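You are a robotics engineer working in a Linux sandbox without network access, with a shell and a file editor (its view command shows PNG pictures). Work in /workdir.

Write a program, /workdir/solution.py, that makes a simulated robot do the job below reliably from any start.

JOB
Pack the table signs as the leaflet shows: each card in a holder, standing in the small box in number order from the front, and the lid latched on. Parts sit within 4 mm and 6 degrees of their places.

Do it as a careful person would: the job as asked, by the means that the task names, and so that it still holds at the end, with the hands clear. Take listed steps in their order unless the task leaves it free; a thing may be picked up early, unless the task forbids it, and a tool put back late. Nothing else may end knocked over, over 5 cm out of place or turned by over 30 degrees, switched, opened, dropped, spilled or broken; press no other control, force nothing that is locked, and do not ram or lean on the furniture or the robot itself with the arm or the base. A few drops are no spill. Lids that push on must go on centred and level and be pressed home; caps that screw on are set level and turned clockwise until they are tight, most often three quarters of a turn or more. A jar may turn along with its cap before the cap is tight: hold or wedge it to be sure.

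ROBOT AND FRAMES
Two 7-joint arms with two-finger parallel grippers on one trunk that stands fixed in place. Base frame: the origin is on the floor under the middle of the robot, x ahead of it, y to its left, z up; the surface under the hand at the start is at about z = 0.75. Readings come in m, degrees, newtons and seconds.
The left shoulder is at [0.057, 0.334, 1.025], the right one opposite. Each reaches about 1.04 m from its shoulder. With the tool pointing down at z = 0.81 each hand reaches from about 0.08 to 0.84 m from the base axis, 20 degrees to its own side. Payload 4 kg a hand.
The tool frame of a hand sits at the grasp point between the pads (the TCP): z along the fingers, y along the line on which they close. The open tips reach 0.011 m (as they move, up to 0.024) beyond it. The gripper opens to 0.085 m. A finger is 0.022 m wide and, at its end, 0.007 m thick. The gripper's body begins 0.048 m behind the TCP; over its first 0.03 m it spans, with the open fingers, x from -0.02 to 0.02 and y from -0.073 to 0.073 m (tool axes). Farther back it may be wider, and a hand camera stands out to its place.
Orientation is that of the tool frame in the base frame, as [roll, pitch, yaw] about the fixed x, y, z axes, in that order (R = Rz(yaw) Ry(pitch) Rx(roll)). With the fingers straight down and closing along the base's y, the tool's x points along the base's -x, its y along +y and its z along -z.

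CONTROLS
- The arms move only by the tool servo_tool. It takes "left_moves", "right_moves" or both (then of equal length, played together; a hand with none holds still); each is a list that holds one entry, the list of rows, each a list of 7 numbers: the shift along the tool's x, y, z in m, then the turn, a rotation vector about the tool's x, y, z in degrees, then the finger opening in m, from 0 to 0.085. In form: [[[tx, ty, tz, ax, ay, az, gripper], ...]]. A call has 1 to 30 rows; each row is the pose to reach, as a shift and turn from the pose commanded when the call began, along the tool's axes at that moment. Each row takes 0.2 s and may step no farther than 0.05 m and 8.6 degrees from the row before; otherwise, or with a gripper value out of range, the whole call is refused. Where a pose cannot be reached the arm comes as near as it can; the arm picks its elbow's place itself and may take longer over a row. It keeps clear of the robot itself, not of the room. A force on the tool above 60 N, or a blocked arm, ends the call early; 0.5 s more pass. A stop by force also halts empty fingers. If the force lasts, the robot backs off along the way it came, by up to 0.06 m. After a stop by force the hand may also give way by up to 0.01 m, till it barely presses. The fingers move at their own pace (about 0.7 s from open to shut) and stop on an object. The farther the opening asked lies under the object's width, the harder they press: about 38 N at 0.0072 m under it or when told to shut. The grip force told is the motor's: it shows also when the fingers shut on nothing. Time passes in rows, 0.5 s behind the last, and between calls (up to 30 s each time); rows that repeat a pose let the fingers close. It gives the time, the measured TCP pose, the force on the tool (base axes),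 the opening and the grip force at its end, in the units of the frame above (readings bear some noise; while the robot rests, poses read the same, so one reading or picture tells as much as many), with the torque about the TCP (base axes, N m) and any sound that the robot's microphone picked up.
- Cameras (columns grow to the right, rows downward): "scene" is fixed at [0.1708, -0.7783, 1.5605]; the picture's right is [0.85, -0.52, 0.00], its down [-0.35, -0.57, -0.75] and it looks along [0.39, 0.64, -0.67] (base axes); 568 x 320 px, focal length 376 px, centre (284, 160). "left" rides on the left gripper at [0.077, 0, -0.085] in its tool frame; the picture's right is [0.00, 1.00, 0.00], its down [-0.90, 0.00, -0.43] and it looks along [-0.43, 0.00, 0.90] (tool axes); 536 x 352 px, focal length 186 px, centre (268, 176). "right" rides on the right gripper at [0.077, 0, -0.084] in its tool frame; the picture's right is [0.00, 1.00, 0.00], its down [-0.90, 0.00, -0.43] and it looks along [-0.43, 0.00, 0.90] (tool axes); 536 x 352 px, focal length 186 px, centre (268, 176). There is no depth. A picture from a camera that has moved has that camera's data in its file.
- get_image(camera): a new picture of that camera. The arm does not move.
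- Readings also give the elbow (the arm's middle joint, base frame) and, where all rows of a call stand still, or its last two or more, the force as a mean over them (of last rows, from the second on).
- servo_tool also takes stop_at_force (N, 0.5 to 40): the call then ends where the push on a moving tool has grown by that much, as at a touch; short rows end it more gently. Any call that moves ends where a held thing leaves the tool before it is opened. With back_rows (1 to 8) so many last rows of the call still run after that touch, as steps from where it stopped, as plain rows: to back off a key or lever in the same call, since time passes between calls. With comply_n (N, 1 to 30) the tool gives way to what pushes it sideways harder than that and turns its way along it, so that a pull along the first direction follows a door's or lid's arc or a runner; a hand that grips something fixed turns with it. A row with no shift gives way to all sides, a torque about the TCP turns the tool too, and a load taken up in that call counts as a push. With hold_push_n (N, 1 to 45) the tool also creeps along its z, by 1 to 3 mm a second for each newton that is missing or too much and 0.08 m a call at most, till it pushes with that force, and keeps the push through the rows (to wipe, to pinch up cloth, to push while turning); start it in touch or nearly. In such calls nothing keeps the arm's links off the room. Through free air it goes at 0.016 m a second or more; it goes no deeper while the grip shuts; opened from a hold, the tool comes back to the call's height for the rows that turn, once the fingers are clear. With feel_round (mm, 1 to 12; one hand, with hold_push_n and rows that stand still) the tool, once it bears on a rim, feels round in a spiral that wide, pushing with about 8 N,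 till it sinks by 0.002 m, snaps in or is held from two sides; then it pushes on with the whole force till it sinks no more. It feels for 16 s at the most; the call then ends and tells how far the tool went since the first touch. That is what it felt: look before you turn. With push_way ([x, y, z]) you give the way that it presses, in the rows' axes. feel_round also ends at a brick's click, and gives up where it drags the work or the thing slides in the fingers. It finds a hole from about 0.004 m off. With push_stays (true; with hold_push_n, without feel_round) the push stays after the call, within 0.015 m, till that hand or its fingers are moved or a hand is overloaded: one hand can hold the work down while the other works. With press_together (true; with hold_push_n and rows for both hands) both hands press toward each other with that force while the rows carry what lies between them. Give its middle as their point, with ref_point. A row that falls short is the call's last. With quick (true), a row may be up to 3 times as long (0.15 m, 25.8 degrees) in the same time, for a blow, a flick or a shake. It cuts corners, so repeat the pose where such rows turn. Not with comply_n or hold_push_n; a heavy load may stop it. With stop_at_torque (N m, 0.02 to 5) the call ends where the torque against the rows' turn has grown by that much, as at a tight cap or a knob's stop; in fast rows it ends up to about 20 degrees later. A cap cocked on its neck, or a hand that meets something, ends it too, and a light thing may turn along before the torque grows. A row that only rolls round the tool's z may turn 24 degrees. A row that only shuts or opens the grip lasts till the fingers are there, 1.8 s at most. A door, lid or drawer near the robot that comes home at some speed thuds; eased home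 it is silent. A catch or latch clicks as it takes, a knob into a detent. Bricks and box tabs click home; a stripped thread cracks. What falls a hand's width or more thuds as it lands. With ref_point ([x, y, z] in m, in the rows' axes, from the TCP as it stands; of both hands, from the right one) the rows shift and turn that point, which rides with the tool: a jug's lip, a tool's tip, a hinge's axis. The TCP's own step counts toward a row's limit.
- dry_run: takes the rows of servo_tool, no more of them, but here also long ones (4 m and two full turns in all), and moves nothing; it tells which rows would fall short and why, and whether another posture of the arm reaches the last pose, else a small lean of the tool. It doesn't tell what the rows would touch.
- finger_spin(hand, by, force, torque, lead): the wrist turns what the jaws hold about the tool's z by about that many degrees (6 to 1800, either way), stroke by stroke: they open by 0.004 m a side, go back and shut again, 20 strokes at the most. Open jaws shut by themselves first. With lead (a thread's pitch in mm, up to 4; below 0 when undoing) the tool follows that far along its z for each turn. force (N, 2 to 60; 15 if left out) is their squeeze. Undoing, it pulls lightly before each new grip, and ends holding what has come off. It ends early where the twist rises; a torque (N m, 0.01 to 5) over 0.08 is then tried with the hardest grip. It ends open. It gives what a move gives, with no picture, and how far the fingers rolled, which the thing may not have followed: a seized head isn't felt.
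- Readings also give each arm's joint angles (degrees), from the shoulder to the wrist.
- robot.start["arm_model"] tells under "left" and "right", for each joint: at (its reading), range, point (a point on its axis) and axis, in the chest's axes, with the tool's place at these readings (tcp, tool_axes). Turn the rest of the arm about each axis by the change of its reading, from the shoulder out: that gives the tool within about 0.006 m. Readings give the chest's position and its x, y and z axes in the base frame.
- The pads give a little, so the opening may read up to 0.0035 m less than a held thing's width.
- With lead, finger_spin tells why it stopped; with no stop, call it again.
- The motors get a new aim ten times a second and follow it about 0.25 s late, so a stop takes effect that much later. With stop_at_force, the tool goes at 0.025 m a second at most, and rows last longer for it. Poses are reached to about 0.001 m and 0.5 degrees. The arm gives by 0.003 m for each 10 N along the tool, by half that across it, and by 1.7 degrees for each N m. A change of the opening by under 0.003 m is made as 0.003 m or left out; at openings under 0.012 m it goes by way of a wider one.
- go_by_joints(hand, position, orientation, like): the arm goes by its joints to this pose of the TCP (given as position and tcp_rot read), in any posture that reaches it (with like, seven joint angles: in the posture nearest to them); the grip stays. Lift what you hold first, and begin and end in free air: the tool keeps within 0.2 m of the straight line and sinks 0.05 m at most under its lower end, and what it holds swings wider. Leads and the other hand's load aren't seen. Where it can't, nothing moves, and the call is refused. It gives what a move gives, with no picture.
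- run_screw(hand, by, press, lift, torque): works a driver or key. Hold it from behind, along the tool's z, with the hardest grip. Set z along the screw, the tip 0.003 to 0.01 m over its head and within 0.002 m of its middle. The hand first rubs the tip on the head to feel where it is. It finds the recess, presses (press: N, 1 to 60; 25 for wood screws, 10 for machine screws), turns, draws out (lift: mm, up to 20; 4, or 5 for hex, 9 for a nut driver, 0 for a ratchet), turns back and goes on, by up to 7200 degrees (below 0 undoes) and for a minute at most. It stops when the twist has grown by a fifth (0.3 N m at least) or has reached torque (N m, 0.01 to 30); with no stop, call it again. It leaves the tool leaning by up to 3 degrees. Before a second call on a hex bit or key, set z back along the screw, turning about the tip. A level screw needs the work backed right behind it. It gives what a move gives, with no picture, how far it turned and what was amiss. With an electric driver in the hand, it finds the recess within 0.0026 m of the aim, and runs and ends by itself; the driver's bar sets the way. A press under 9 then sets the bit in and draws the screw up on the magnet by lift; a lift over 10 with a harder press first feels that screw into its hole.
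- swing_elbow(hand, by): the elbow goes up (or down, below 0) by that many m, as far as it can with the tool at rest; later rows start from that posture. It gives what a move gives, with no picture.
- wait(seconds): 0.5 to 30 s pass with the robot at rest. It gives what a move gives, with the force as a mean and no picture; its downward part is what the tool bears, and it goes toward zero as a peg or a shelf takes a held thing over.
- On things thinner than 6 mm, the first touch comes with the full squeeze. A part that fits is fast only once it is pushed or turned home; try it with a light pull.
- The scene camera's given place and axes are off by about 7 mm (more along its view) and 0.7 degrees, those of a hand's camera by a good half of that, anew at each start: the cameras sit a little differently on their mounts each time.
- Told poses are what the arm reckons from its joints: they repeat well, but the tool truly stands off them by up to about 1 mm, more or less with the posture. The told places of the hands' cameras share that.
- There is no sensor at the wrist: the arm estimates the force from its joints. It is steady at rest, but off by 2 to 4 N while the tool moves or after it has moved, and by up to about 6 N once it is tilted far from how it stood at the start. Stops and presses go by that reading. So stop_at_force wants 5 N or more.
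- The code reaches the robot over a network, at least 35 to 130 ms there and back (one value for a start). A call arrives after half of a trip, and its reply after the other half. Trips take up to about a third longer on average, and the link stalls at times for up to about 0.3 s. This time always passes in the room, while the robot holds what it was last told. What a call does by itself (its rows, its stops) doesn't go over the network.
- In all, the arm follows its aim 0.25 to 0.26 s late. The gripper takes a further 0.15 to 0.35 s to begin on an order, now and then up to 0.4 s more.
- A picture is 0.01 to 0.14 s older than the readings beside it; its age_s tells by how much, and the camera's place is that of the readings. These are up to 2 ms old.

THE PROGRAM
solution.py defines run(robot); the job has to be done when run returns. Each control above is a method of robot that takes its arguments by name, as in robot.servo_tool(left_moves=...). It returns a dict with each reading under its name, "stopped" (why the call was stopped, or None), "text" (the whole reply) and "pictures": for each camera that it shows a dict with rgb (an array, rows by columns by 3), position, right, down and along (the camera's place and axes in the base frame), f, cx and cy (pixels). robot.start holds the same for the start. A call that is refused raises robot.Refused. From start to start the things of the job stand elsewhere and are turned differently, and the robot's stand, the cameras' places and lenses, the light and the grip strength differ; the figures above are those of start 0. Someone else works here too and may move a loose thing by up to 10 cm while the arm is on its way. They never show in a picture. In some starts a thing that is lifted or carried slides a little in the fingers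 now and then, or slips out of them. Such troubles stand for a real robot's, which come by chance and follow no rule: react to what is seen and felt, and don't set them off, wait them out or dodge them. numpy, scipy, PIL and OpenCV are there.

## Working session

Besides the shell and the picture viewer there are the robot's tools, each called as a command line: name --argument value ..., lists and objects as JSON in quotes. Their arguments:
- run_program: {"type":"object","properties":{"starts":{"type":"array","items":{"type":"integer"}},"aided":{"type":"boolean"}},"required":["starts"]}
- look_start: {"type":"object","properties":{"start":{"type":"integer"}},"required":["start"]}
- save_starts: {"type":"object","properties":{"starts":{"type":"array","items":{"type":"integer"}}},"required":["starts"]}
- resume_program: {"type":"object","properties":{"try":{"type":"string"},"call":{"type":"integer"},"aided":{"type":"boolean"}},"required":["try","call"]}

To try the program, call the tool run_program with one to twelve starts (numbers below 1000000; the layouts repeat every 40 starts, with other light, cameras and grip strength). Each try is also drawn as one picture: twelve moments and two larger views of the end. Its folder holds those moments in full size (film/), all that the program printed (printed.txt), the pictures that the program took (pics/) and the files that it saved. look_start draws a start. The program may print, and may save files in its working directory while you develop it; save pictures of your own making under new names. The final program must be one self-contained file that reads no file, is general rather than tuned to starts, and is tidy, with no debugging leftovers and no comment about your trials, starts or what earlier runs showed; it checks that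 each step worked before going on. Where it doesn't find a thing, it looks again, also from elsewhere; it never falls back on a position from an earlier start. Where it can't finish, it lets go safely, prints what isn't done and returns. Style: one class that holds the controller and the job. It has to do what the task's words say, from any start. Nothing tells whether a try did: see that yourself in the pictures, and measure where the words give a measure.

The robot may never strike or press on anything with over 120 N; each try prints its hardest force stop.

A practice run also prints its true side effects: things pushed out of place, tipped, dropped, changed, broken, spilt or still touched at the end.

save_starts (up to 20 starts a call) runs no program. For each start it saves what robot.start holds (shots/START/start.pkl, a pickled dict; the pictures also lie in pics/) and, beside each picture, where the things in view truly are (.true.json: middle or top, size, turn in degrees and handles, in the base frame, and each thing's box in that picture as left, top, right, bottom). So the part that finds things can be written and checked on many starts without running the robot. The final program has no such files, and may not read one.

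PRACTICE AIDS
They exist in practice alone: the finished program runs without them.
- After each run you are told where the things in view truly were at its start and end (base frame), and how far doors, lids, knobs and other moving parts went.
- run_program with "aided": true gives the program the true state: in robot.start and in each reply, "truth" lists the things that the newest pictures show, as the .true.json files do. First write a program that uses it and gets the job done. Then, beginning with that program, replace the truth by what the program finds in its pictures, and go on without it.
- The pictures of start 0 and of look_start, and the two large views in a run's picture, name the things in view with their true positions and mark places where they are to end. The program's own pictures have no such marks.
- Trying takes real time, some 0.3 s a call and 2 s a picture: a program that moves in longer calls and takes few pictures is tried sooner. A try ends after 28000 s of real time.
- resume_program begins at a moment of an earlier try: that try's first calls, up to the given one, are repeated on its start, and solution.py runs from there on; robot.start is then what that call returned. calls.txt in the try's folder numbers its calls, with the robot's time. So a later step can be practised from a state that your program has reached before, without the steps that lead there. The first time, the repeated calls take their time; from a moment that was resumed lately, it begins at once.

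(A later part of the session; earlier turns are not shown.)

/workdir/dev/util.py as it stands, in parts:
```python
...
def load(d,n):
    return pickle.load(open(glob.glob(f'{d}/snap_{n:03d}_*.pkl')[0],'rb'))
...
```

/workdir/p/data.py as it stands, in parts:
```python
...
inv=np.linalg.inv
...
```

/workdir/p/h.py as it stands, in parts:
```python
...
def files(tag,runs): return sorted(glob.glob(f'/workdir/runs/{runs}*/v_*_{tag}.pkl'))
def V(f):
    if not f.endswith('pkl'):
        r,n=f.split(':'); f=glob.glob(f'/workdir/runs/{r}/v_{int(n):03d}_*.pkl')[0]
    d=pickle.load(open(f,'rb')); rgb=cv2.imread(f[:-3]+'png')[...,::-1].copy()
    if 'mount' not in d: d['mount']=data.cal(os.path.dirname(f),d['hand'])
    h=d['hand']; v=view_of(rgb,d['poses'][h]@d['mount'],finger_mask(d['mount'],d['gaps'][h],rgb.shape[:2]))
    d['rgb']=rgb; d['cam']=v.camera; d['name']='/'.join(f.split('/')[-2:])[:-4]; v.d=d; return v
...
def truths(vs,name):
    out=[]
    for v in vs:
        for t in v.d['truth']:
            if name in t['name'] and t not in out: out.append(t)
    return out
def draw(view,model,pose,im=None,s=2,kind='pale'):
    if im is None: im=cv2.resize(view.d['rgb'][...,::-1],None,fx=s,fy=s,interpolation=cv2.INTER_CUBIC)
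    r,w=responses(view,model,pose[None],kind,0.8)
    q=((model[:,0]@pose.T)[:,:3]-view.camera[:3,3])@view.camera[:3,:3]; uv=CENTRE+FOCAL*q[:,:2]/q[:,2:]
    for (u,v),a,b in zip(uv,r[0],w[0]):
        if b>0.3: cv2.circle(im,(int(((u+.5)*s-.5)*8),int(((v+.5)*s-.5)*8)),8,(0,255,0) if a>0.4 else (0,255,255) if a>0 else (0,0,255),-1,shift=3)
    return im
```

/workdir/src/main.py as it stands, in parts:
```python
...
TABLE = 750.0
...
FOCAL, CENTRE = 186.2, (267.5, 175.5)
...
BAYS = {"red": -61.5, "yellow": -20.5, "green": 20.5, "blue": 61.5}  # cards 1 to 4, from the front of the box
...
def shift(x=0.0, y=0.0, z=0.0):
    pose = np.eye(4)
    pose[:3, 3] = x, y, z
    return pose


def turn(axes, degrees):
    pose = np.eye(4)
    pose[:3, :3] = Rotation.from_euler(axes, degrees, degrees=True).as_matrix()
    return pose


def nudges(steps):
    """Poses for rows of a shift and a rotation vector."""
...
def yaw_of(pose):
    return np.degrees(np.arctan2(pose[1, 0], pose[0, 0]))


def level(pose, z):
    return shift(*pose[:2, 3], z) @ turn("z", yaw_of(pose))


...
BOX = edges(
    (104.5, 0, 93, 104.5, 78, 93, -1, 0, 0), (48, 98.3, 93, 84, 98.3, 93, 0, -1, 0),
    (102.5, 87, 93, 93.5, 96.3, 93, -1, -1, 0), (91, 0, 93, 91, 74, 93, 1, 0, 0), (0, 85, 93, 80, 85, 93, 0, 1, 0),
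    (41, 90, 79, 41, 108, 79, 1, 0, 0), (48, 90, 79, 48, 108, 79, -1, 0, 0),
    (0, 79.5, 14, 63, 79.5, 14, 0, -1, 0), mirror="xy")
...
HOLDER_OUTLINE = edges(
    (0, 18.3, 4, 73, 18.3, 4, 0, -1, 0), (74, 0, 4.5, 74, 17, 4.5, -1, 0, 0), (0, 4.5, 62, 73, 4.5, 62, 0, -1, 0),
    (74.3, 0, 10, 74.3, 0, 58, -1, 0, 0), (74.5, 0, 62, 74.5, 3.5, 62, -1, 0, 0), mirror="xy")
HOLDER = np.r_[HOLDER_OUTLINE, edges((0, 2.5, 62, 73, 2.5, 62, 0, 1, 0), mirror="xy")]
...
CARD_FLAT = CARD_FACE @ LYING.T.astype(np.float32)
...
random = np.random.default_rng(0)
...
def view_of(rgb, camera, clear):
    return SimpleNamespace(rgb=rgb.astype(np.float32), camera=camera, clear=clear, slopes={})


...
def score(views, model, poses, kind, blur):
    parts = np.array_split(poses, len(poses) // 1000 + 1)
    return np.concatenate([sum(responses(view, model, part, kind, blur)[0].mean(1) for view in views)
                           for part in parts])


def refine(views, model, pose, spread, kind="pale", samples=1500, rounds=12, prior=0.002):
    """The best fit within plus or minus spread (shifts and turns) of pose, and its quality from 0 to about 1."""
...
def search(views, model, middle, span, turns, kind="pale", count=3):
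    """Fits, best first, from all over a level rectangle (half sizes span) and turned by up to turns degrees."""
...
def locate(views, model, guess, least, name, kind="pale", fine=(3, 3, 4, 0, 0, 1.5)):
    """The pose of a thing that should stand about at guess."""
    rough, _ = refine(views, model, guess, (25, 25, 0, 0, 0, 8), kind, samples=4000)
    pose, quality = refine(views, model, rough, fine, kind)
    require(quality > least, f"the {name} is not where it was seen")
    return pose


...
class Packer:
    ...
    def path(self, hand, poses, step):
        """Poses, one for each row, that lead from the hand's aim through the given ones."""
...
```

```bash
cd /workdir; for r in $(ls runs | grep -v "^04[0-5]"); do n=$(grep -c "lost what" runs/$r/printed.txt 2>/dev/null); if [ "$n" != "0" ] && [ -n "$n" ]; then echo -n "$r: "; grep -A1 "lost what" runs/$r/printed.txt | grep -o "call [0-9]*" | while read a c; do echo -n "$c $(sed -n ${c}p runs/$r/joints.txt 2>/dev/null | cut -d' ' -f2); "; done; echo; fi; done; ls runs | wc -l; grep -n "shut_latches" runs/046_start109/log.txt | cut -c1-150;  grep -h "put_lid_on    LID" runs/046*/log.txt runs/039*/log.txt runs/035*/log.txt | cut -c30-140
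```

```text
034_start40: 25 ; 226 ; 258 ; 
035_start87: 185 measure_card; 
035_start89: 48 fill_bay; 88 fill_bay; 
039_start86: 85 glide; 109 enter_bay; 
039_start94: 63 enter_bay; 
046_start101: 185 measure_card; 
046_start102: 220 measure_card; 
046_start109: 104 take_card; 
93
121:    call 333 t 566.1 shut_latches ['heard: click'] 
136:    call 382 t 644.6 shut_latches ['heard: click'] 
ale   q 0.61 step [ 0.2 -0.2  2.1  0.   2.3 -0. ] err [ 0.6 -1.   2. ] yaw -0.6 tilt 0
ale   q 0.71 step [-0.7  0.3  0.7  0.   0.3  0.2] err [0.2 0.1 0.8] yaw -0.4 tilt 0
ale   q 0.59 step [ 0.1  0.2  1.2 -0.   0.9 -0.1] err [ 0.7  0.3 -0.2] yaw -0.2 tilt 0
ale   q 0.58 step [ 0.  -1.4  1.1 -0.   2.3  0.2] err [-0.4 -1.1  0.8] yaw -0.2 tilt 0
ale   q 0.72 step [-0.3 -0.   2.1  0.   1.   0.1] err [0.2 0.2 1.1] yaw 0.2 tilt 0
ale   q 0.61 step [-0.3  0.3  1.4  0.   0.8 -0.3] err [0.  0.  0.3] yaw -0.1 tilt 0
ale   q 0.57 step [ 0.8 -0.6  2.2 -0.   1.2  0.7] err [ 0.6 -0.5  1.1] yaw 0.4 tilt 0
ale   q 0.74 step [-0.  -0.6  0.  -0.   0.4  0.1] err [-0.6 -0.7  0.6] yaw -0.3 tilt 0
ale   q 0.61 step [-0.4  0.1 -3.3 -0.   1.  -0.1] err [ 0.6  0.7 -0.6] yaw 0.1 tilt 0
ale   q 0.68 step [-0.   0.3  1.7 -0.   0.9 -0.2] err [-0.   0.4  0.4] yaw -0.2 tilt 0
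ale   q 0.62 step [ 1.  -0.9  2.1 -0.   1.1  1. ] err [ 0.9 -1.2  1.5] yaw 1.1 tilt 0
ale   q 0.62 step [-0.7 -0.3  0.5  0.   2.3  0.5] err [-0.9 -0.7 -1. ] yaw 1.1 tilt 0
ale   q 0.59 step [-3.   1.2 -0.  -0.  -0.7 -1. ] err [-4.1  0.7 -0.6] yaw -1.1 tilt 0
ale   q 0.70 step [ 0.2  0.2 -4.9 -0.   0.7 -0.3] err [ 0.4 -0.3  0.5] yaw -0.2 tilt 0
ale   q 0.58 step [0.4 0.1 1.  0.  1.2 0.3] err [0.2 0.4 0.5] yaw 0.4 tilt 0
ale   q 0.57 step [ 0.1 -0.4  1.   0.   1.7  0.3] err [ 0.1 -0.3  1.3] yaw -0.2 tilt 0
ale   q 0.59 step [ 0.8  0.5  0.3  0.  -0.6 -1. ] err [ 0.2  1.2 -0.6] yaw -1.2 tilt 0
ale   q 0.58 step [-4.3 -0.1  0.1 -0.  -0.3 -0.3] err [-3.6  1.2  0.2] yaw -1.5 tilt 1
ale   q 0.68 step [-0.2  0.3  0.9  0.   0.6  0.1] err [-0.2 -0.7  1. ] yaw -0.3 tilt 0
ale   q 0.68 step [-0.1 -0.   0.2 -0.   0.1  0. ] err [-0.6 -0.4  0.6] yaw -0.2 tilt 0
ale   q 0.58 step [ 1.1 -0.8  1.8 -0.   1.3  1. ] err [ 0.7 -1.3  1.9] yaw 0.3 tilt 0
ale   q 0.64 step [-3.7  1.7 -1.6 -0.  -1.4 -1. ] err [-3.   0.4 -0.1] yaw -0.6 tilt 1
ale   q 0.61 step [ 0.1  0.5 -7.5 -0.  -0.7 -0.3] err [-0.1  1.3 -2.3] yaw -0.4 tilt 0
ale   q 0.62 step [-0.7  0.  -0.3  0.   1.3  1. ] err [-0.1  1.8 -1.3] yaw 1.0 tilt 1
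ale   q 0.62 step [-2.6  0.1  0.9 -0.  -0.6 -0. ] err [-3.7 -1.  -0.2] yaw -0.4 tilt 0
ale   q 0.62 step [-0.  -0.  -0.   0.   0.  -0.1] err [-3.3 -1.1  0.4] yaw -0.2 tilt 1
ale   q 0.68 step [-0.4 -0.4  0.8  0.   0.8  0. ] err [-0.1  0.8 -0.2] yaw -0.4 tilt 0
ale   q 0.70 step [-0.   0.2 -0.3 -0.  -0.3  0. ] err [-0.4  0.4  0.2] yaw 0.2 tilt 1
```

```bash
cd /workdir; cat > p/s1.py <<'E'
from h import *
for r in range(1,7):
    run=f'045_start{r}'
    last=None
    for f in sorted(glob.glob(f'/workdir/runs/{run}/v_*.pkl')):
        d=pickle.load(open(f,'rb'))
        if d['box'] is None or d['tag'] not in ('bay_filled',): continue
        st=[((inv(d['box'])@np.r_[np.multiply(t['centre'],1000),1])[:3].round().astype(int).tolist(),t['tilt'],round((t['yaw']-yaw_of(d['box']))%180-90)) for t in d['truth'] if 'holder' in t['name'] and t.get('tilt',0)>3]
        if st!=last and st: print(run,os.path.basename(f)[2:5],d['call'],list(d['slots']),st)
        last=st
d=pickle.load(open(files('bay_filled','045_start2')[3],'rb'))
print([t for t in d['truth'] if 'holder' in t['name']][0])
E
cd p; python s1.py
```

```text
045_start1 034 98 ['blue'] [([-301, -141, -739], 104, 77)]
045_start1 039 118 ['blue'] [([-302, -142, -739], 104, 77)]
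045_start1 048 145 ['blue', 'red'] [([-302, -141, -739], 104, 77), ([36, 37, 91], 52, -13)]
045_start1 054 158 ['blue', 'red'] [([-301, -140, -739], 104, 77), ([37, 37, 91], 52, -13)]
045_start1 060 171 ['blue', 'red'] [([-301, -141, -739], 104, 77), ([36, 37, 91], 52, -13)]
045_start2 014 39 [] [([61, -3, 40], 21, -1)]
045_start2 019 62 [] [([62, 0, 40], 22, 0)]
045_start2 025 75 [] [([60, -1, 40], 22, 0)]
045_start2 030 98 [] [([61, -1, 40], 25, 0)]
045_start2 036 111 [] [([60, -3, 40], 25, -1)]
045_start3 014 39 [] [([-54, 203, 13], 100, 11)]
045_start3 019 59 [] [([-83, 207, 14], 100, 0)]
045_start3 026 75 ['blue'] [([-82, 207, 13], 100, 0)]
045_start3 035 101 ['blue'] [([-211, 64, -739], 104, 89), ([-69, 160, 11], 104, 8)]
045_start3 040 122 ['blue'] [([-212, 65, -739], 104, 89), ([-70, 161, 11], 104, 8)]
045_start3 046 135 ['blue', 'red'] [([-211, 65, -739], 104, 89), ([-70, 160, 11], 104, 8)]
045_start3 058 161 ['blue', 'red'] [([-211, 64, -739], 104, 89), ([-70, 160, 11], 104, 8)]
045_start4 020 52 [] [([144, 214, 11], 104, -2)]
045_start4 025 72 [] [([145, 214, 11], 104, -2)]
045_start4 034 98 ['blue'] [([29, 203, 58], 23, -1), ([144, 215, 11], 104, -2)]
045_start4 039 118 ['blue'] [([39, 193, 11], 104, -1)]
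045_start4 045 131 ['blue', 'red'] [([39, 194, 11], 104, -1)]
045_start4 051 144 ['blue', 'red'] [([39, 193, 11], 104, -1)]
045_start4 060 170 ['blue', 'red'] [([-3, 34, 88], 46, -5), ([87, 207, 11], 104, -1)]
045_start5 028 85 ['blue'] [([-68, 28, 84], 55, 4)]
045_start5 033 108 ['blue'] [([-50, 20, 78], 43, -12)]
045_start5 039 121 ['blue'] [([-51, 20, 78], 43, -13)]
045_start5 044 144 ['blue'] [([-45, 18, 79], 44, -13)]
045_start5 050 157 ['blue'] [([-46, 17, 79], 44, -14)]
045_start6 014 39 [] [([54, 23, 85], 41, -9)]
045_start6 019 61 [] [([66, 12, 79], 55, -16)]
045_start6 025 74 [] [([71, 9, 79], 55, -11)]
045_start6 030 96 [] [([68, 8, 78], 55, -13)]
045_start6 036 109 [] [([70, 7, 78], 55, -11)]
045_start6 041 131 [] [([71, 6, 78], 54, -11)]
{'name': 'acrylic sign holder', 'centre': [0.447, 0.132, 0.781], 'size': [0.148, 0.036, 0.062], 'yaw': -84.0, 'tilt': 0, 'foot_top_z': [0.75, 0.812]}
```

```bash
cd /workdir; cat > p/s2.py <<'E'
from h import *
import time
def sift(views, model, middle, steps, spread, kind, count):
    mixed = random.permutation(model)
    for probes, keep in ((20, 30000), (60, 2000), (len(model), 2000)):
        parts = np.array_split(steps, len(steps) // 20000 + 1)
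        marks = np.concatenate([score(views, mixed[:probes], middle @ nudges(part), kind, 1.6) for part in parts])
        steps = steps[np.argsort(-marks)[:keep]]
    fits = []
    while len(steps) and len(fits) < count:
        fits.append(refine(views, model, middle @ nudges(steps[:1])[0], spread, kind, samples=1500))
        steps = steps[norm((steps - steps[0])[:, :3], axis=1) > 20]
    return sorted(fits, key=lambda fit: -fit[1])
CORNERS=np.array([(x,y,z) for x in (-74,74) for y,z in ((-18,0),(18,0),(0,62))])
def fallen(views, model, corners, middle, span, turns, n=600000, count=8):
    rotation = Rotation.from_euler("xyz", random.uniform(-1, 1, (n, 3)) * turns, degrees=True)
    heights = rotation.as_matrix()[:, 2] @ corners.T
    place = random.uniform(-1, 1, (n, 3)) * span - rotation.apply(corners.mean(0)) * (1, 1, 0)
    place[:, 2] -= heights.min(1)
    return sift(views, model, middle, np.c_[place, rotation.as_rotvec(degrees=True)], (14, 7, 7, 12, 6, 6), "pale", count)
def att(pose,box):
    p=inv(box)@pose; c=(p@(0,0,31,1))[:3]
    return f"{c.round()} tilt {np.degrees(np.arccos(p[2,2])):.0f} xyz {Rotation.from_matrix(p[:3,:3]).as_euler('xyz',degrees=True).round()}"
if __name__=='__main__':
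  cases=[('045_start1',48),('045_start1',54),('045_start2',14),('045_start2',25),('045_start4',60),('045_start5',28),('045_start5',33),('045_start6',14),('045_start6',19),('045_start6',30),('045_start3',46),('045_start1',39)]
  ims=[]
  for run,k in cases:
    vs=[V(f'{run}:{k}'),V(f'{run}:{k+1}')]; box=V(f'{run}:{k+2}').d['box'] if glob.glob(f'/workdir/runs/{run}/v_{k+2:03d}*.pkl') else vs[1].d['box']
    box=level(box,TABLE); t=time.time()
    fits=fallen(vs,HOLDER,CORNERS,box@shift(z=9)@turn('z',90),(60,80,6),(40,60,30))
    tr=[((inv(box)@np.r_[np.multiply(t['centre'],1000),1])[:3].round().astype(int).tolist(),t['tilt']) for t in truths(vs,'holder') if t['tilt']>3 and t['centre'][2]>.7]
    print(run,k,list(vs[0].d['slots']),tr,round(time.time()-t,1))
    for p,q in fits[:4]: print('    ',round(q,2),att(p,box))
    ims.append(draw(vs[0],HOLDER,fits[0][0],s=1.5)[60:460,130:680])
  cv2.imwrite('/workdir/v/a.png',np.vstack([np.hstack(ims[i:i+3]) for i in range(0,12,3)]))
E
cd p; python s2.py
```

```text
045_start1 48 ['blue', 'red'] [([36, 38, 91], 52)] 2.4
     0.4 [61.  1. 36.] tilt 1 xyz [ 1. -1. 91.]
     0.38 [-61.  30.  34.] tilt 7 xyz [-1. -6. 87.]
     0.36 [34. 41. 90.] tilt 50 xyz [ -3. -50.  78.]
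     0.32 [-46.  -5.  37.] tilt 30 xyz [30. -1. 89.]
045_start1 54 ['blue', 'red'] [([36, 38, 91], 52)] 2.2
     0.46 [-62.   0.  34.] tilt 5 xyz [-1.  5. 91.]
     0.37 [-51.  -7.  55.] tilt 14 xyz [12. -7. 87.]
     0.33 [46.  3. 54.] tilt 13 xyz [13.  1. 90.]
     0.33 [36. 40. 90.] tilt 49 xyz [  6. -49.  76.]
045_start2 14 [] [([61, -2, 40], 21)] 2.2
     0.48 [56. -4. 48.] tilt 21 xyz [19. -8. 94.]
     0.35 [69. -2. 47.] tilt 22 xyz [-18. -13.  97.]
     0.28 [-14. -10.  32.] tilt 3 xyz [ 2. -2. 91.]
     0.27 [ 31. -14.  65.] tilt 36 xyz [-33. -16.  93.]
045_start2 25 [] [([60, -1, 40], 22)] 2.3
     0.73 [59. -0. 40.] tilt 23 xyz [23.  1. 89.]
     0.36 [51. -7. 65.] tilt 29 xyz [28. -6. 91.]
     0.35 [59. 34. 41.] tilt 22 xyz [22. -1. 90.]
     0.34 [66. -3. 52.] tilt 22 xyz [-18. -13.  97.]
045_start4 60 ['blue', 'red'] [([-3, 34, 88], 46), ([87, 207, 11], 104)] 2.3
     0.56 [62.  1. 35.] tilt 1 xyz [ 1.  0. 90.]
     0.49 [-4. 34. 90.] tilt 46 xyz [  3. -46.  86.]
     0.38 [-51. -10.  52.] tilt 15 xyz [12. -9. 87.]
     0.35 [ 53. -17.  56.] tilt 12 xyz [-11.   4.  89.]
045_start5 28 ['blue'] [([-68, 28, 84], 55)] 2.2
     0.53 [-69.  29.  85.] tilt 55 xyz [-27. -50.  93.]
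     0.51 [61. -0. 35.] tilt 2 xyz [ 1.  1. 90.]
     0.4 [57. -6. 60.] tilt 17 xyz [-14. -11.  95.]
     0.36 [56. -3. 46.] tilt 1 xyz [-0.  1. 89.]
045_start5 33 ['blue'] [([-50, 20, 78], 43)] 2.2
     0.56 [-50.  21.  79.] tilt 43 xyz [  7. -42.  78.]
     0.43 [-48.  31.  88.] tilt 44 xyz [  7. -43.  77.]
     0.41 [58. -3. 43.] tilt 0 xyz [-0.  0. 90.]
     0.32 [43. -7. 59.] tilt 17 xyz [ 13. -11.  95.]
045_start6 14 [] [([53, 24, 85], 41)] 2.1
     0.44 [52. 28. 81.] tilt 39 xyz [  1. -39.  80.]
     0.37 [65. 21. 87.] tilt 45 xyz [-20. -41.  81.]
     0.28 [-29.  18.  68.] tilt 22 xyz [-10.  20.  91.]
     0.26 [-70. -10.  61.] tilt 23 xyz [ 18. -14.  81.]
045_start6 19 [] [([70, 9, 79], 55)] 2.1
     0.42 [67. 10. 79.] tilt 52 xyz [ 37. -40.  79.]
     0.27 [79.  7. 75.] tilt 36 xyz [ 12. -34.  73.]
     0.27 [-54. -12.  68.] tilt 23 xyz [ -1. -23.  76.]
     0.26 [-39.  -5.  52.] tilt 33 xyz [32. -7. 88.]
045_start6 30 [] [([70, 7, 78], 55)] 2.1
     0.37 [68.  9. 76.] tilt 52 xyz [ 38. -38.  79.]
     0.27 [-9. -8. 67.] tilt 15 xyz [ -9. -12.  91.]
     0.24 [-38.  34.  55.] tilt 37 xyz [ 32. -19.  84.]
     0.23 [-5. -4. 56.] tilt 26 xyz [26. -5. 89.]
045_start3 46 ['blue', 'red'] [([-71, 161, 11], 104)] 2.1
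     0.43 [57. -3. 43.] tilt 0 xyz [ 0. -0. 90.]
     0.4 [-60.  -7.  36.] tilt 3 xyz [-1. -3. 89.]
     0.38 [-52.  43.  53.] tilt 11 xyz [10. -4. 88.]
     0.35 [44. -6. 58.] tilt 16 xyz [ 12. -10.  95.]
045_start1 39 ['blue'] [] 2.0
     0.43 [59.  1. 41.] tilt 5 xyz [-0. -5. 93.]
     0.4 [-52.  -7.  50.] tilt 13 xyz [12. -5. 89.]
     0.36 [52. 22. 52.] tilt 11 xyz [-11.   0.  90.]
     0.35 [51. -0. 42.] tilt 15 xyz [14.  5. 88.]
```

View /workdir/v/a.png

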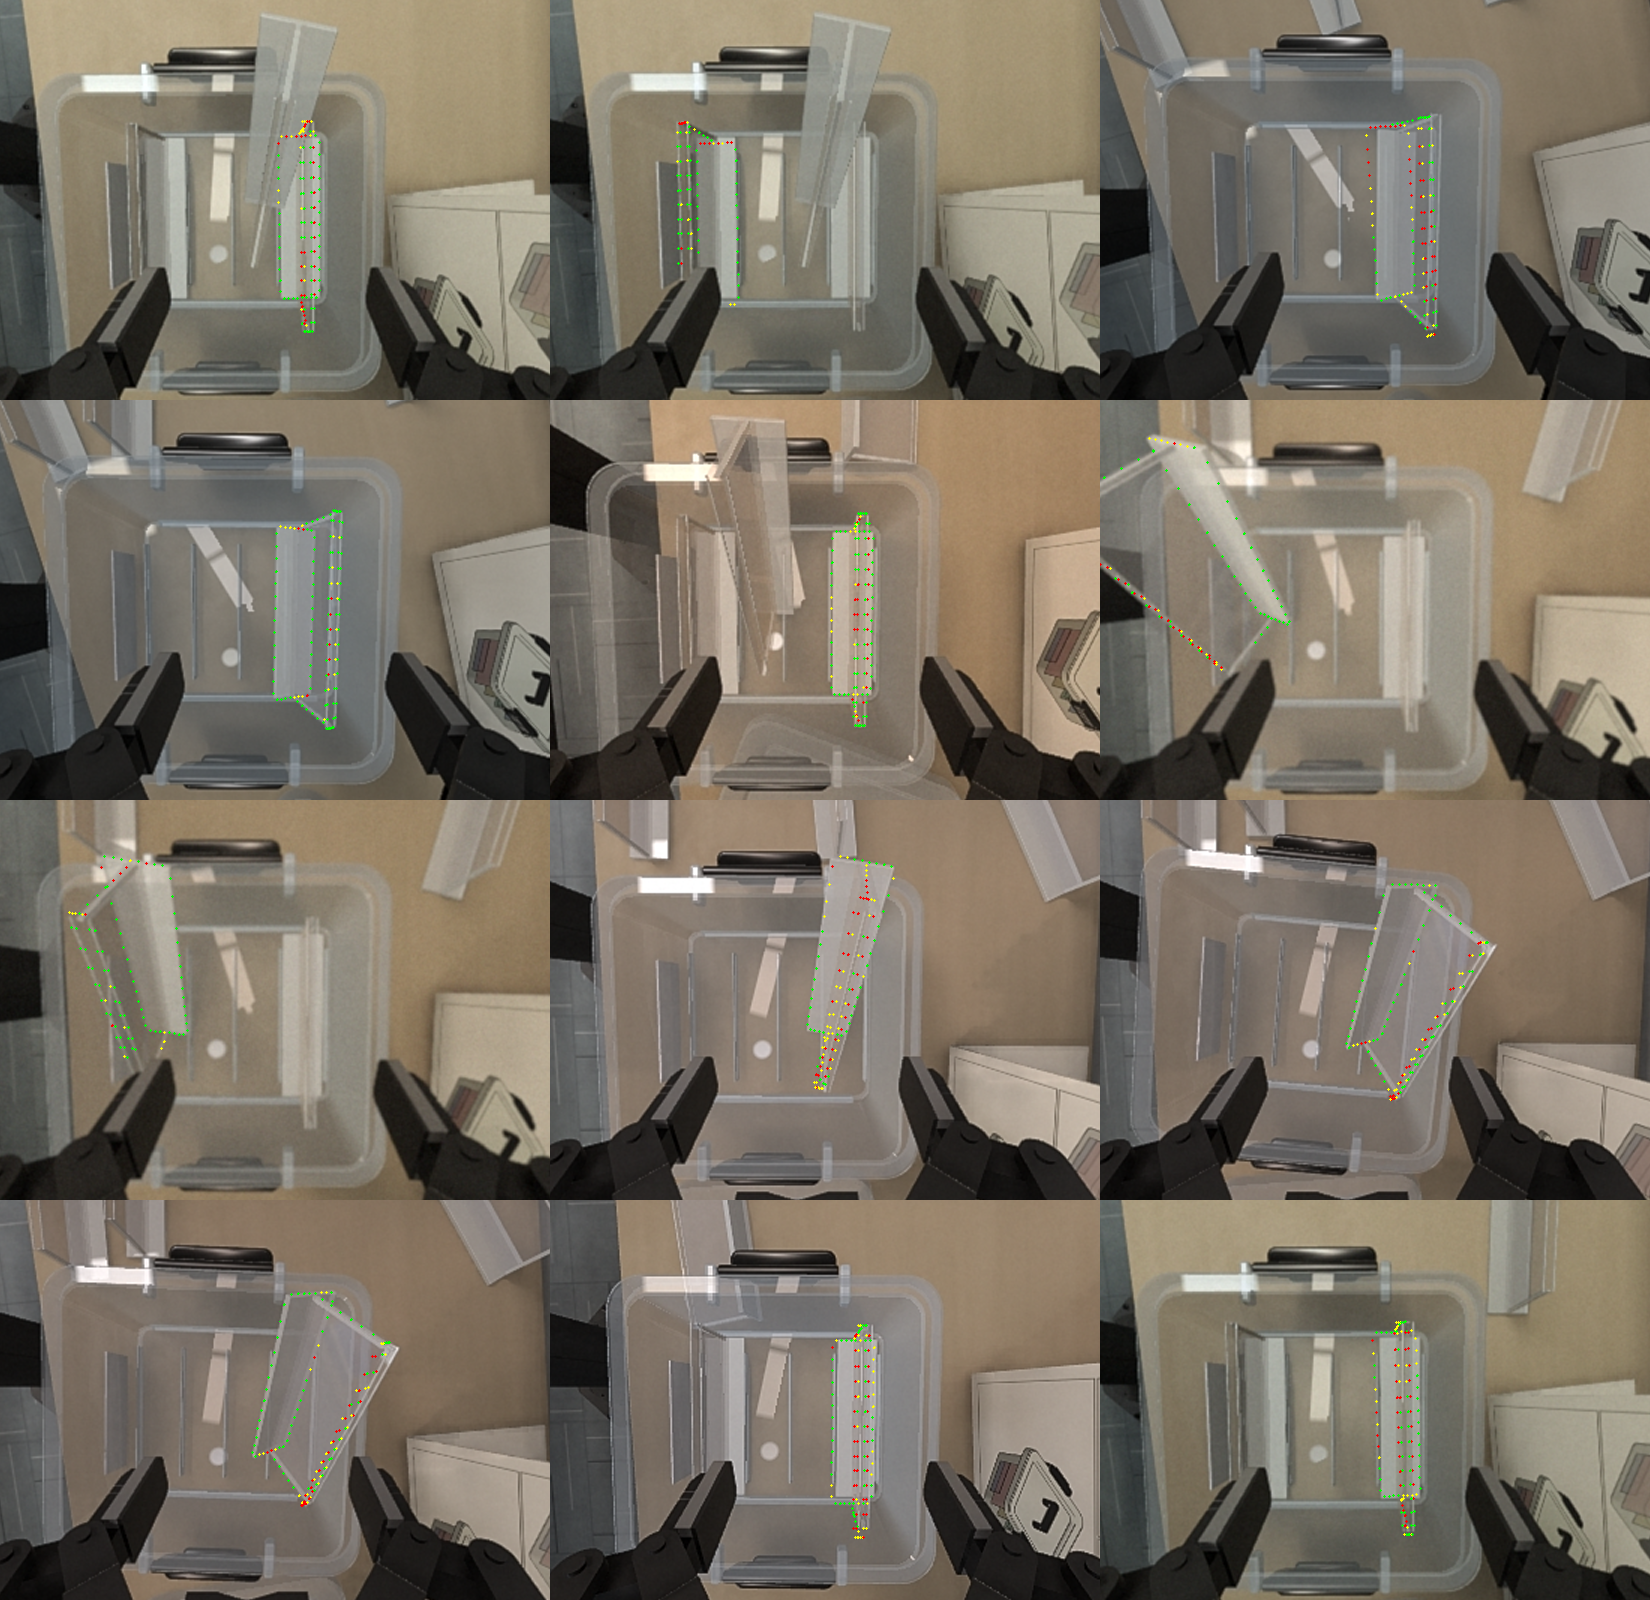

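```bash
cd /workdir; cat > p/s3.py <<'E'
from s2 import *
def without(view, model, poses):
    clear = view.clear.copy()
    for pose in poses:
        seen = (model[:, 0] @ (inv(view.camera) @ pose).T)[:, :3]
        along = (model[:, 1] @ (inv(view.camera) @ pose).T)[:, :3]
        along *= 6 / norm(along, axis=1, keepdims=True)
        ends = np.stack([seen - along, seen + along], 1)
        cv2.polylines(clear, np.int32(np.rint(CENTRE + FOCAL * ends[..., :2] / np.maximum(ends[..., 2:], 1))), False, 0, 3)
    return view_of(view.rgb, view.camera, clear)
def surveyviews(run,k):
    fs=[f for f in files('survey',run) if int(os.path.basename(f)[2:5])<k][-4:]
    return [V(f) for f in fs]
def bay(box,c): return box@shift(BAYS[c],0,4)@turn('z',90)
if __name__=='__main__':
  cases=[('045_start1',48),('045_start1',54),('045_start2',14),('045_start2',25),('045_start4',60),('045_start5',28),('045_start5',39),('045_start6',14),('045_start6',25),('045_start6',36),('045_start3',46),('045_start1',34)]
  for run,k in cases:
    vs=[V(f'{run}:{k}'),V(f'{run}:{k+1}')]; box=locate(vs,BOX,level(vs[1].d['box'],TABLE),0.2,'box')
    sv=surveyviews(run,k)
    known=[bay(box,c) for c in vs[0].d['slots']]
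    tr=[((inv(box)@np.r_[np.multiply(t['centre'],1000),1])[:3].round().astype(int).tolist(),t['tilt']) for t in truths(vs,'holder') if t['tilt']>3 and t['centre'][2]>.7]
    print(run,k,list(vs[0].d['slots']),tr)
    for name,views,model in (('insp',vs,HOLDER_OUTLINE),('all',vs+sv,HOLDER_OUTLINE)):
      t=time.time()
      views=[without(v,HOLDER,known) for v in views]
      fits=fallen(views,model,CORNERS,box@shift(z=9)@turn('z',90),(60,80,6),(40,60,30),n=1000000)
      fits=sorted([refine(views,model,p,(8,4,8,6,5,3),rounds=20) for p,q in fits[:5]],key=lambda f:-f[1])
      print('  ',name,round(time.time()-t,1),' | '.join(f'{q:.2f} '+att(p,box).split(' xyz')[0] for p,q in fits[:3]))
E
cd p; python s3.py
```

```text
045_start1 48 ['blue', 'red'] [([36, 38, 91], 52)]
   insp 3.4 0.43 [37. 40. 90.] tilt 50 | 0.41 [-51.  24.  77.] tilt 26 | 0.33 [32.  4. 52.] tilt 11
   all 7.1 0.44 [35. 39. 92.] tilt 51 | 0.25 [33. -5. 39.] tilt 9 | 0.25 [ 5.  1. 48.] tilt 40
045_start1 54 ['blue', 'red'] [([36, 38, 91], 52)]
   insp 3.9 0.45 [36. 40. 90.] tilt 51 | 0.36 [-30.  13.  48.] tilt 33 | 0.36 [35. 25. 67.] tilt 25
   all 6.9 0.47 [36. 40. 89.] tilt 51 | 0.27 [34. -4. 33.] tilt 12 | 0.27 [-65.   7.  53.] tilt 35
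045_start2 14 [] [([61, -2, 40], 21)]
   insp 3.4 0.85 [60. -1. 40.] tilt 21 | 0.49 [60. 14. 39.] tilt 21 | 0.41 [41. 23. 66.] tilt 24
   all 6.6 0.73 [59. -1. 40.] tilt 21 | 0.54 [ 60. -10.  37.] tilt 22 | 0.48 [60. 11. 39.] tilt 22
045_start2 25 [] [([60, -1, 40], 22)]
   insp 3.5 0.82 [59. -1. 40.] tilt 23 | 0.82 [59. -1. 40.] tilt 23 | 0.48 [54. -5. 53.] tilt 25
   all 7.8 0.71 [59. -1. 40.] tilt 22 | 0.71 [59. -1. 40.] tilt 22 | 0.49 [ 60. -10.  38.] tilt 23
045_start4 60 ['blue', 'red'] [([-4, 34, 87], 46), ([86, 206, 10], 104)]
   insp 3.8 0.40 [-74.  29.  66.] tilt 29 | 0.39 [-14.  44.  83.] tilt 40 | 0.38 [-5. 31. 84.] tilt 49
   all 6.9 0.42 [-5. 36. 87.] tilt 44 | 0.28 [72. 38. 59.] tilt 27 | 0.27 [71. 44. 71.] tilt 31
045_start5 28 ['blue'] [([-68, 28, 84], 55)]
   insp 3.4 0.66 [-69.  29.  85.] tilt 55 | 0.35 [-52.  37.  71.] tilt 26 | 0.34 [-51.  46.  88.] tilt 52
   all 6.8 0.50 [-68.  29.  86.] tilt 55 | 0.33 [-52.  50.  61.] tilt 36 | 0.31 [-51.  39.  79.] tilt 52
045_start5 39 ['blue'] [([-50, 20, 78], 43)]
   insp 3.5 0.62 [-50.  21.  79.] tilt 43 | 0.44 [-53.  28.  75.] tilt 29 | 0.39 [30. -2. 41.] tilt 50
   all 6.7 0.51 [-50.  21.  80.] tilt 43 | 0.31 [-46.  18.  71.] tilt 25 | 0.30 [-46.  17.  65.] tilt 23
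045_start6 14 [] [([53, 24, 85], 41)]
   insp 3.6 0.73 [53. 25. 85.] tilt 41 | 0.41 [46. 32. 81.] tilt 36 | 0.38 [65. 22. 87.] tilt 45
   all 7.5 0.55 [53. 25. 85.] tilt 40 | 0.39 [52. 24. 89.] tilt 34 | 0.28 [58. 34. 64.] tilt 12
045_start6 25 [] [([70, 9, 79], 55)]
   insp 3.4 0.51 [67. 10. 82.] tilt 53 | 0.39 [-65.  28.  70.] tilt 27 | 0.36 [81. 14. 72.] tilt 45
   all 7.1 0.48 [68. 10. 80.] tilt 54 | 0.48 [68. 10. 80.] tilt 54 | 0.35 [77.  7. 76.] tilt 39
045_start6 36 [] [([69, 7, 78], 55)]
   insp 3.5 0.37 [-45.  17.  67.] tilt 22 | 0.37 [-65.  27.  70.] tilt 25 | 0.37 [81. 11. 72.] tilt 45
   all 7.6 0.46 [68.  8. 79.] tilt 54 | 0.35 [81. 11. 73.] tilt 45 | 0.35 [81. 11. 73.] tilt 45
045_start3 46 ['blue', 'red'] [([-71, 161, 11], 104)]
   insp 3.6 0.41 [41. 23. 65.] tilt 25 | 0.38 [-25.  27.  71.] tilt 56 | 0.34 [-31.  17.  67.] tilt 23
   all 7.2 0.28 [65.  1. 33.] tilt 44 | 0.26 [-85.  24.  80.] tilt 29 | 0.25 [14. -1. 42.] tilt 57
045_start1 34 ['blue'] []
   insp 3.4 0.40 [42. -7. 62.] tilt 13 | 0.37 [-58. -15.  73.] tilt 31 | 0.35 [ 9. -3. 48.] tilt 50
   all 7.5 0.31 [33.  2. 36.] tilt 14 | 0.26 [ 2.  1. 48.] tilt 35 | 0.25 [-85.   4.  61.] tilt 22
```

```bash
cd /workdir; cat > p/s4.py <<'E'
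from s3 import *
ims=[]
for run,k in (('045_start3',14),('045_start3',46),('045_start4',20),('045_start4',34),('045_start4',45),('045_start4',60)):
    sv=surveyviews(run,k)
    t=[t for t in truths(sv,'holder') if t['tilt']>90 and t['centre'][2]>.7][0]
    c=np.multiply(t['centre'],1000); row=[]
    for v in sv:
        q=(c-v.camera[:3,3])@v.camera[:3,:3]; u,w=CENTRE+FOCAL*q[:2]/q[2]
        row.append(cv2.resize(cv2.getRectSubPix(v.d['rgb'][...,::-1].copy(),(130,90),(float(u),float(w))),None,fx=2.8,fy=2.8,interpolation=cv2.INTER_CUBIC))
    ims.append(np.hstack(row)); print(run,k,t)
cv2.imwrite('/workdir/v/a.png',np.vstack(ims))
E
cd p; python s4.py
```

```text
045_start3 14 {'name': 'acrylic sign holder', 'centre': [0.559, 0.07, 0.763], 'size': [0.148, 0.036, 0.062], 'yaw': -81.0, 'tilt': 100, 'foot_top_z': [0.74, 0.786]}
045_start3 46 {'name': 'acrylic sign holder', 'centre': [0.542, 0.028, 0.761], 'size': [0.148, 0.036, 0.062], 'yaw': -84.0, 'tilt': 104, 'foot_top_z': [0.736, 0.786]}
045_start4 20 {'name': 'acrylic sign holder', 'centre': [0.615, -0.04, 0.761], 'size': [0.148, 0.036, 0.062], 'yaw': -94.0, 'tilt': 104, 'foot_top_z': [0.736, 0.786]}
045_start4 34 {'name': 'acrylic sign holder', 'centre': [0.615, -0.04, 0.761], 'size': [0.148, 0.036, 0.062], 'yaw': -94.0, 'tilt': 104, 'foot_top_z': [0.736, 0.786]}
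045_start4 45 {'name': 'acrylic sign holder', 'centre': [0.509, -0.056, 0.761], 'size': [0.148, 0.036, 0.062], 'yaw': -93.0, 'tilt': 104, 'foot_top_z': [0.736, 0.786]}
045_start4 60 {'name': 'acrylic sign holder', 'centre': [0.557, -0.046, 0.761], 'size': [0.148, 0.036, 0.062], 'yaw': -93.0, 'tilt': 104, 'foot_top_z': [0.736, 0.786]}
```

View /workdir/v/a.png

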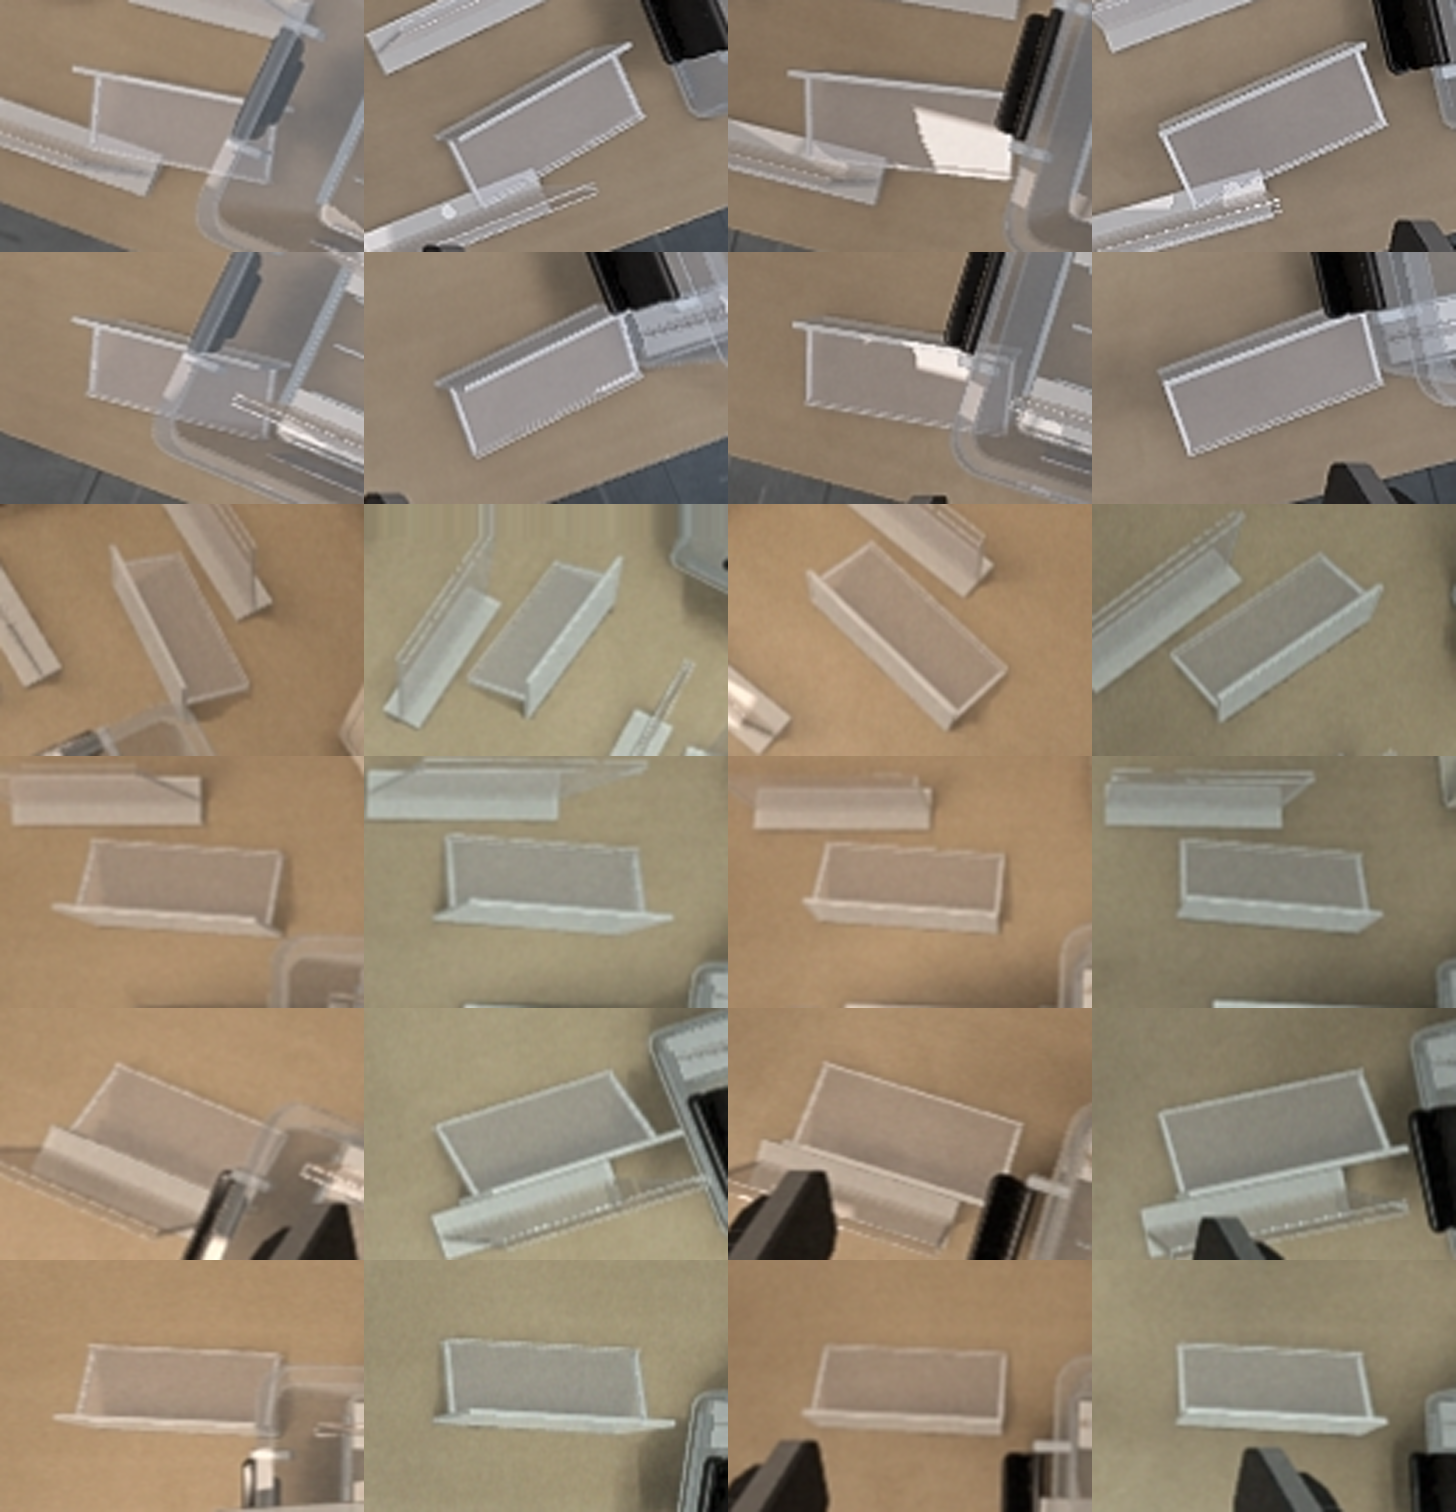

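```bash
cd /workdir; cat > p/s5.py <<'E'
from h import *
ims=[]
for n,c in (('046_start102:69','green'),('046_start102:71','green'),('046_start101:61','blue')):
    v=V(n); t=[t for t in v.d['truth'] if 'table card' in t['name'] and t['tilt']>60][0]; c=t['name'].split()[0]; print(t)
    g=shift(*np.multiply(t['centre'][:2],1000),TABLE)
    fits=search([v],CARD_FLAT,g,(80,80),180,c,count=6)
    for p,q in fits: print('  ',p[:2,3],round(yaw_of(p)),round(q,2), round(refine([v], CARD_FLAT, p, (3, 60, 0, 0, 0, 2), c, samples=3000)[1],2))
    ims.append(draw(v,CARD_FLAT,fits[0][0],s=1,kind=c))
cv2.imwrite('/workdir/v/a.png',np.hstack(ims))
E
cd p; python s5.py; grep "see_flat" ../runs/046_start102/log.txt | cut -c1-150
```

```text
{'name': 'blue table card', 'centre': [0.525, -0.007, 0.751], 'size': [0.14, 0.002, 0.07], 'yaw': -179.0, 'tilt': 90, 'foot_top_z': [0.75, 0.751]}
   [523.9  -5.6] -89 0.95 0.95
   [538.   -5.4] -89 0.74 0.95
   [563.   -5.2] -90 0.59 0.95
   [523.5  50.5] 91 0.57 0.57
   [513.5 -14.9] 90 0.45 0.59
   [539.   50.7] 91 0.43 0.57
{'name': 'blue table card', 'centre': [0.524, -0.007, 0.751], 'size': [0.14, 0.002, 0.07], 'yaw': -178.0, 'tilt': 90, 'foot_top_z': [0.75, 0.751]}
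   [488.8  -6.7] -88 0.65 0.94
   [549.1  -4.9] -88 0.65 0.94
   [521.7  50.2] 92 0.58 0.58
   [523.  -14.9] 92 0.58 0.58
   [573.4  -4.1] -88 0.52 0.94
   [461.9  -7.6] -88 0.52 0.92
{'name': 'green table card', 'centre': [0.584, -0.03, 0.751], 'size': [0.14, 0.002, 0.07], 'yaw': -20.0, 'tilt': 90, 'foot_top_z': [0.75, 0.751]}
   [583.5 -29.4] 70 0.75 0.75
   [566.5 -23. ] 70 0.54 0.75
   [615.8 -41.2] 70 0.47 0.75
   [607.   32.5] -110 0.42 0.42
   [533.1 -10.7] 69 0.41 0.75
   [564.  -83.1] -110 0.4 0.4
 66 see_flat      CARD_FLAT blue   q 0.97 step [-0.  0.  0.  0.  0. -0.] err [-1.3  0.4 34. ] yaw -0.6 tilt 90
 67 see_flat      CARD_FLAT blue   q 0.98 step [ 0.  0.  0.  0.  0. -0.] err [-1.8  0.7 34. ] yaw 0.2 tilt 90
 68 see_flat      CARD_FLAT blue   q 0.93 step [-0.  0.  0.  0.  0. -0.] err [-0.1 -1.1 34. ] yaw -0.3 tilt 90
 69 see_flat      CARD_FLAT blue   q 0.59 step [ 0. -0.  0.  0.  0.  0.] err [-7.6  1.3 34. ] yaw -0.5 tilt 90
 70 see_flat      CARD_FLAT blue   q 0.98 step [-0. -0.  0.  0.  0. -0.] err [-1.5 -0.7 34. ] yaw -0.4 tilt 90
 71 see_flat      CARD_FLAT blue   q 0.94 step [-0.  0.  0.  0.  0.  0.] err [-1.3 -0.9 34. ] yaw -0.3 tilt 90
 72 see_flat      CARD_FLAT blue   q 0.95 step [ 0.  33.8  0.   0.   0.   0. ] err [-1.6 -1.2 34. ] yaw -0.2 tilt 90
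```

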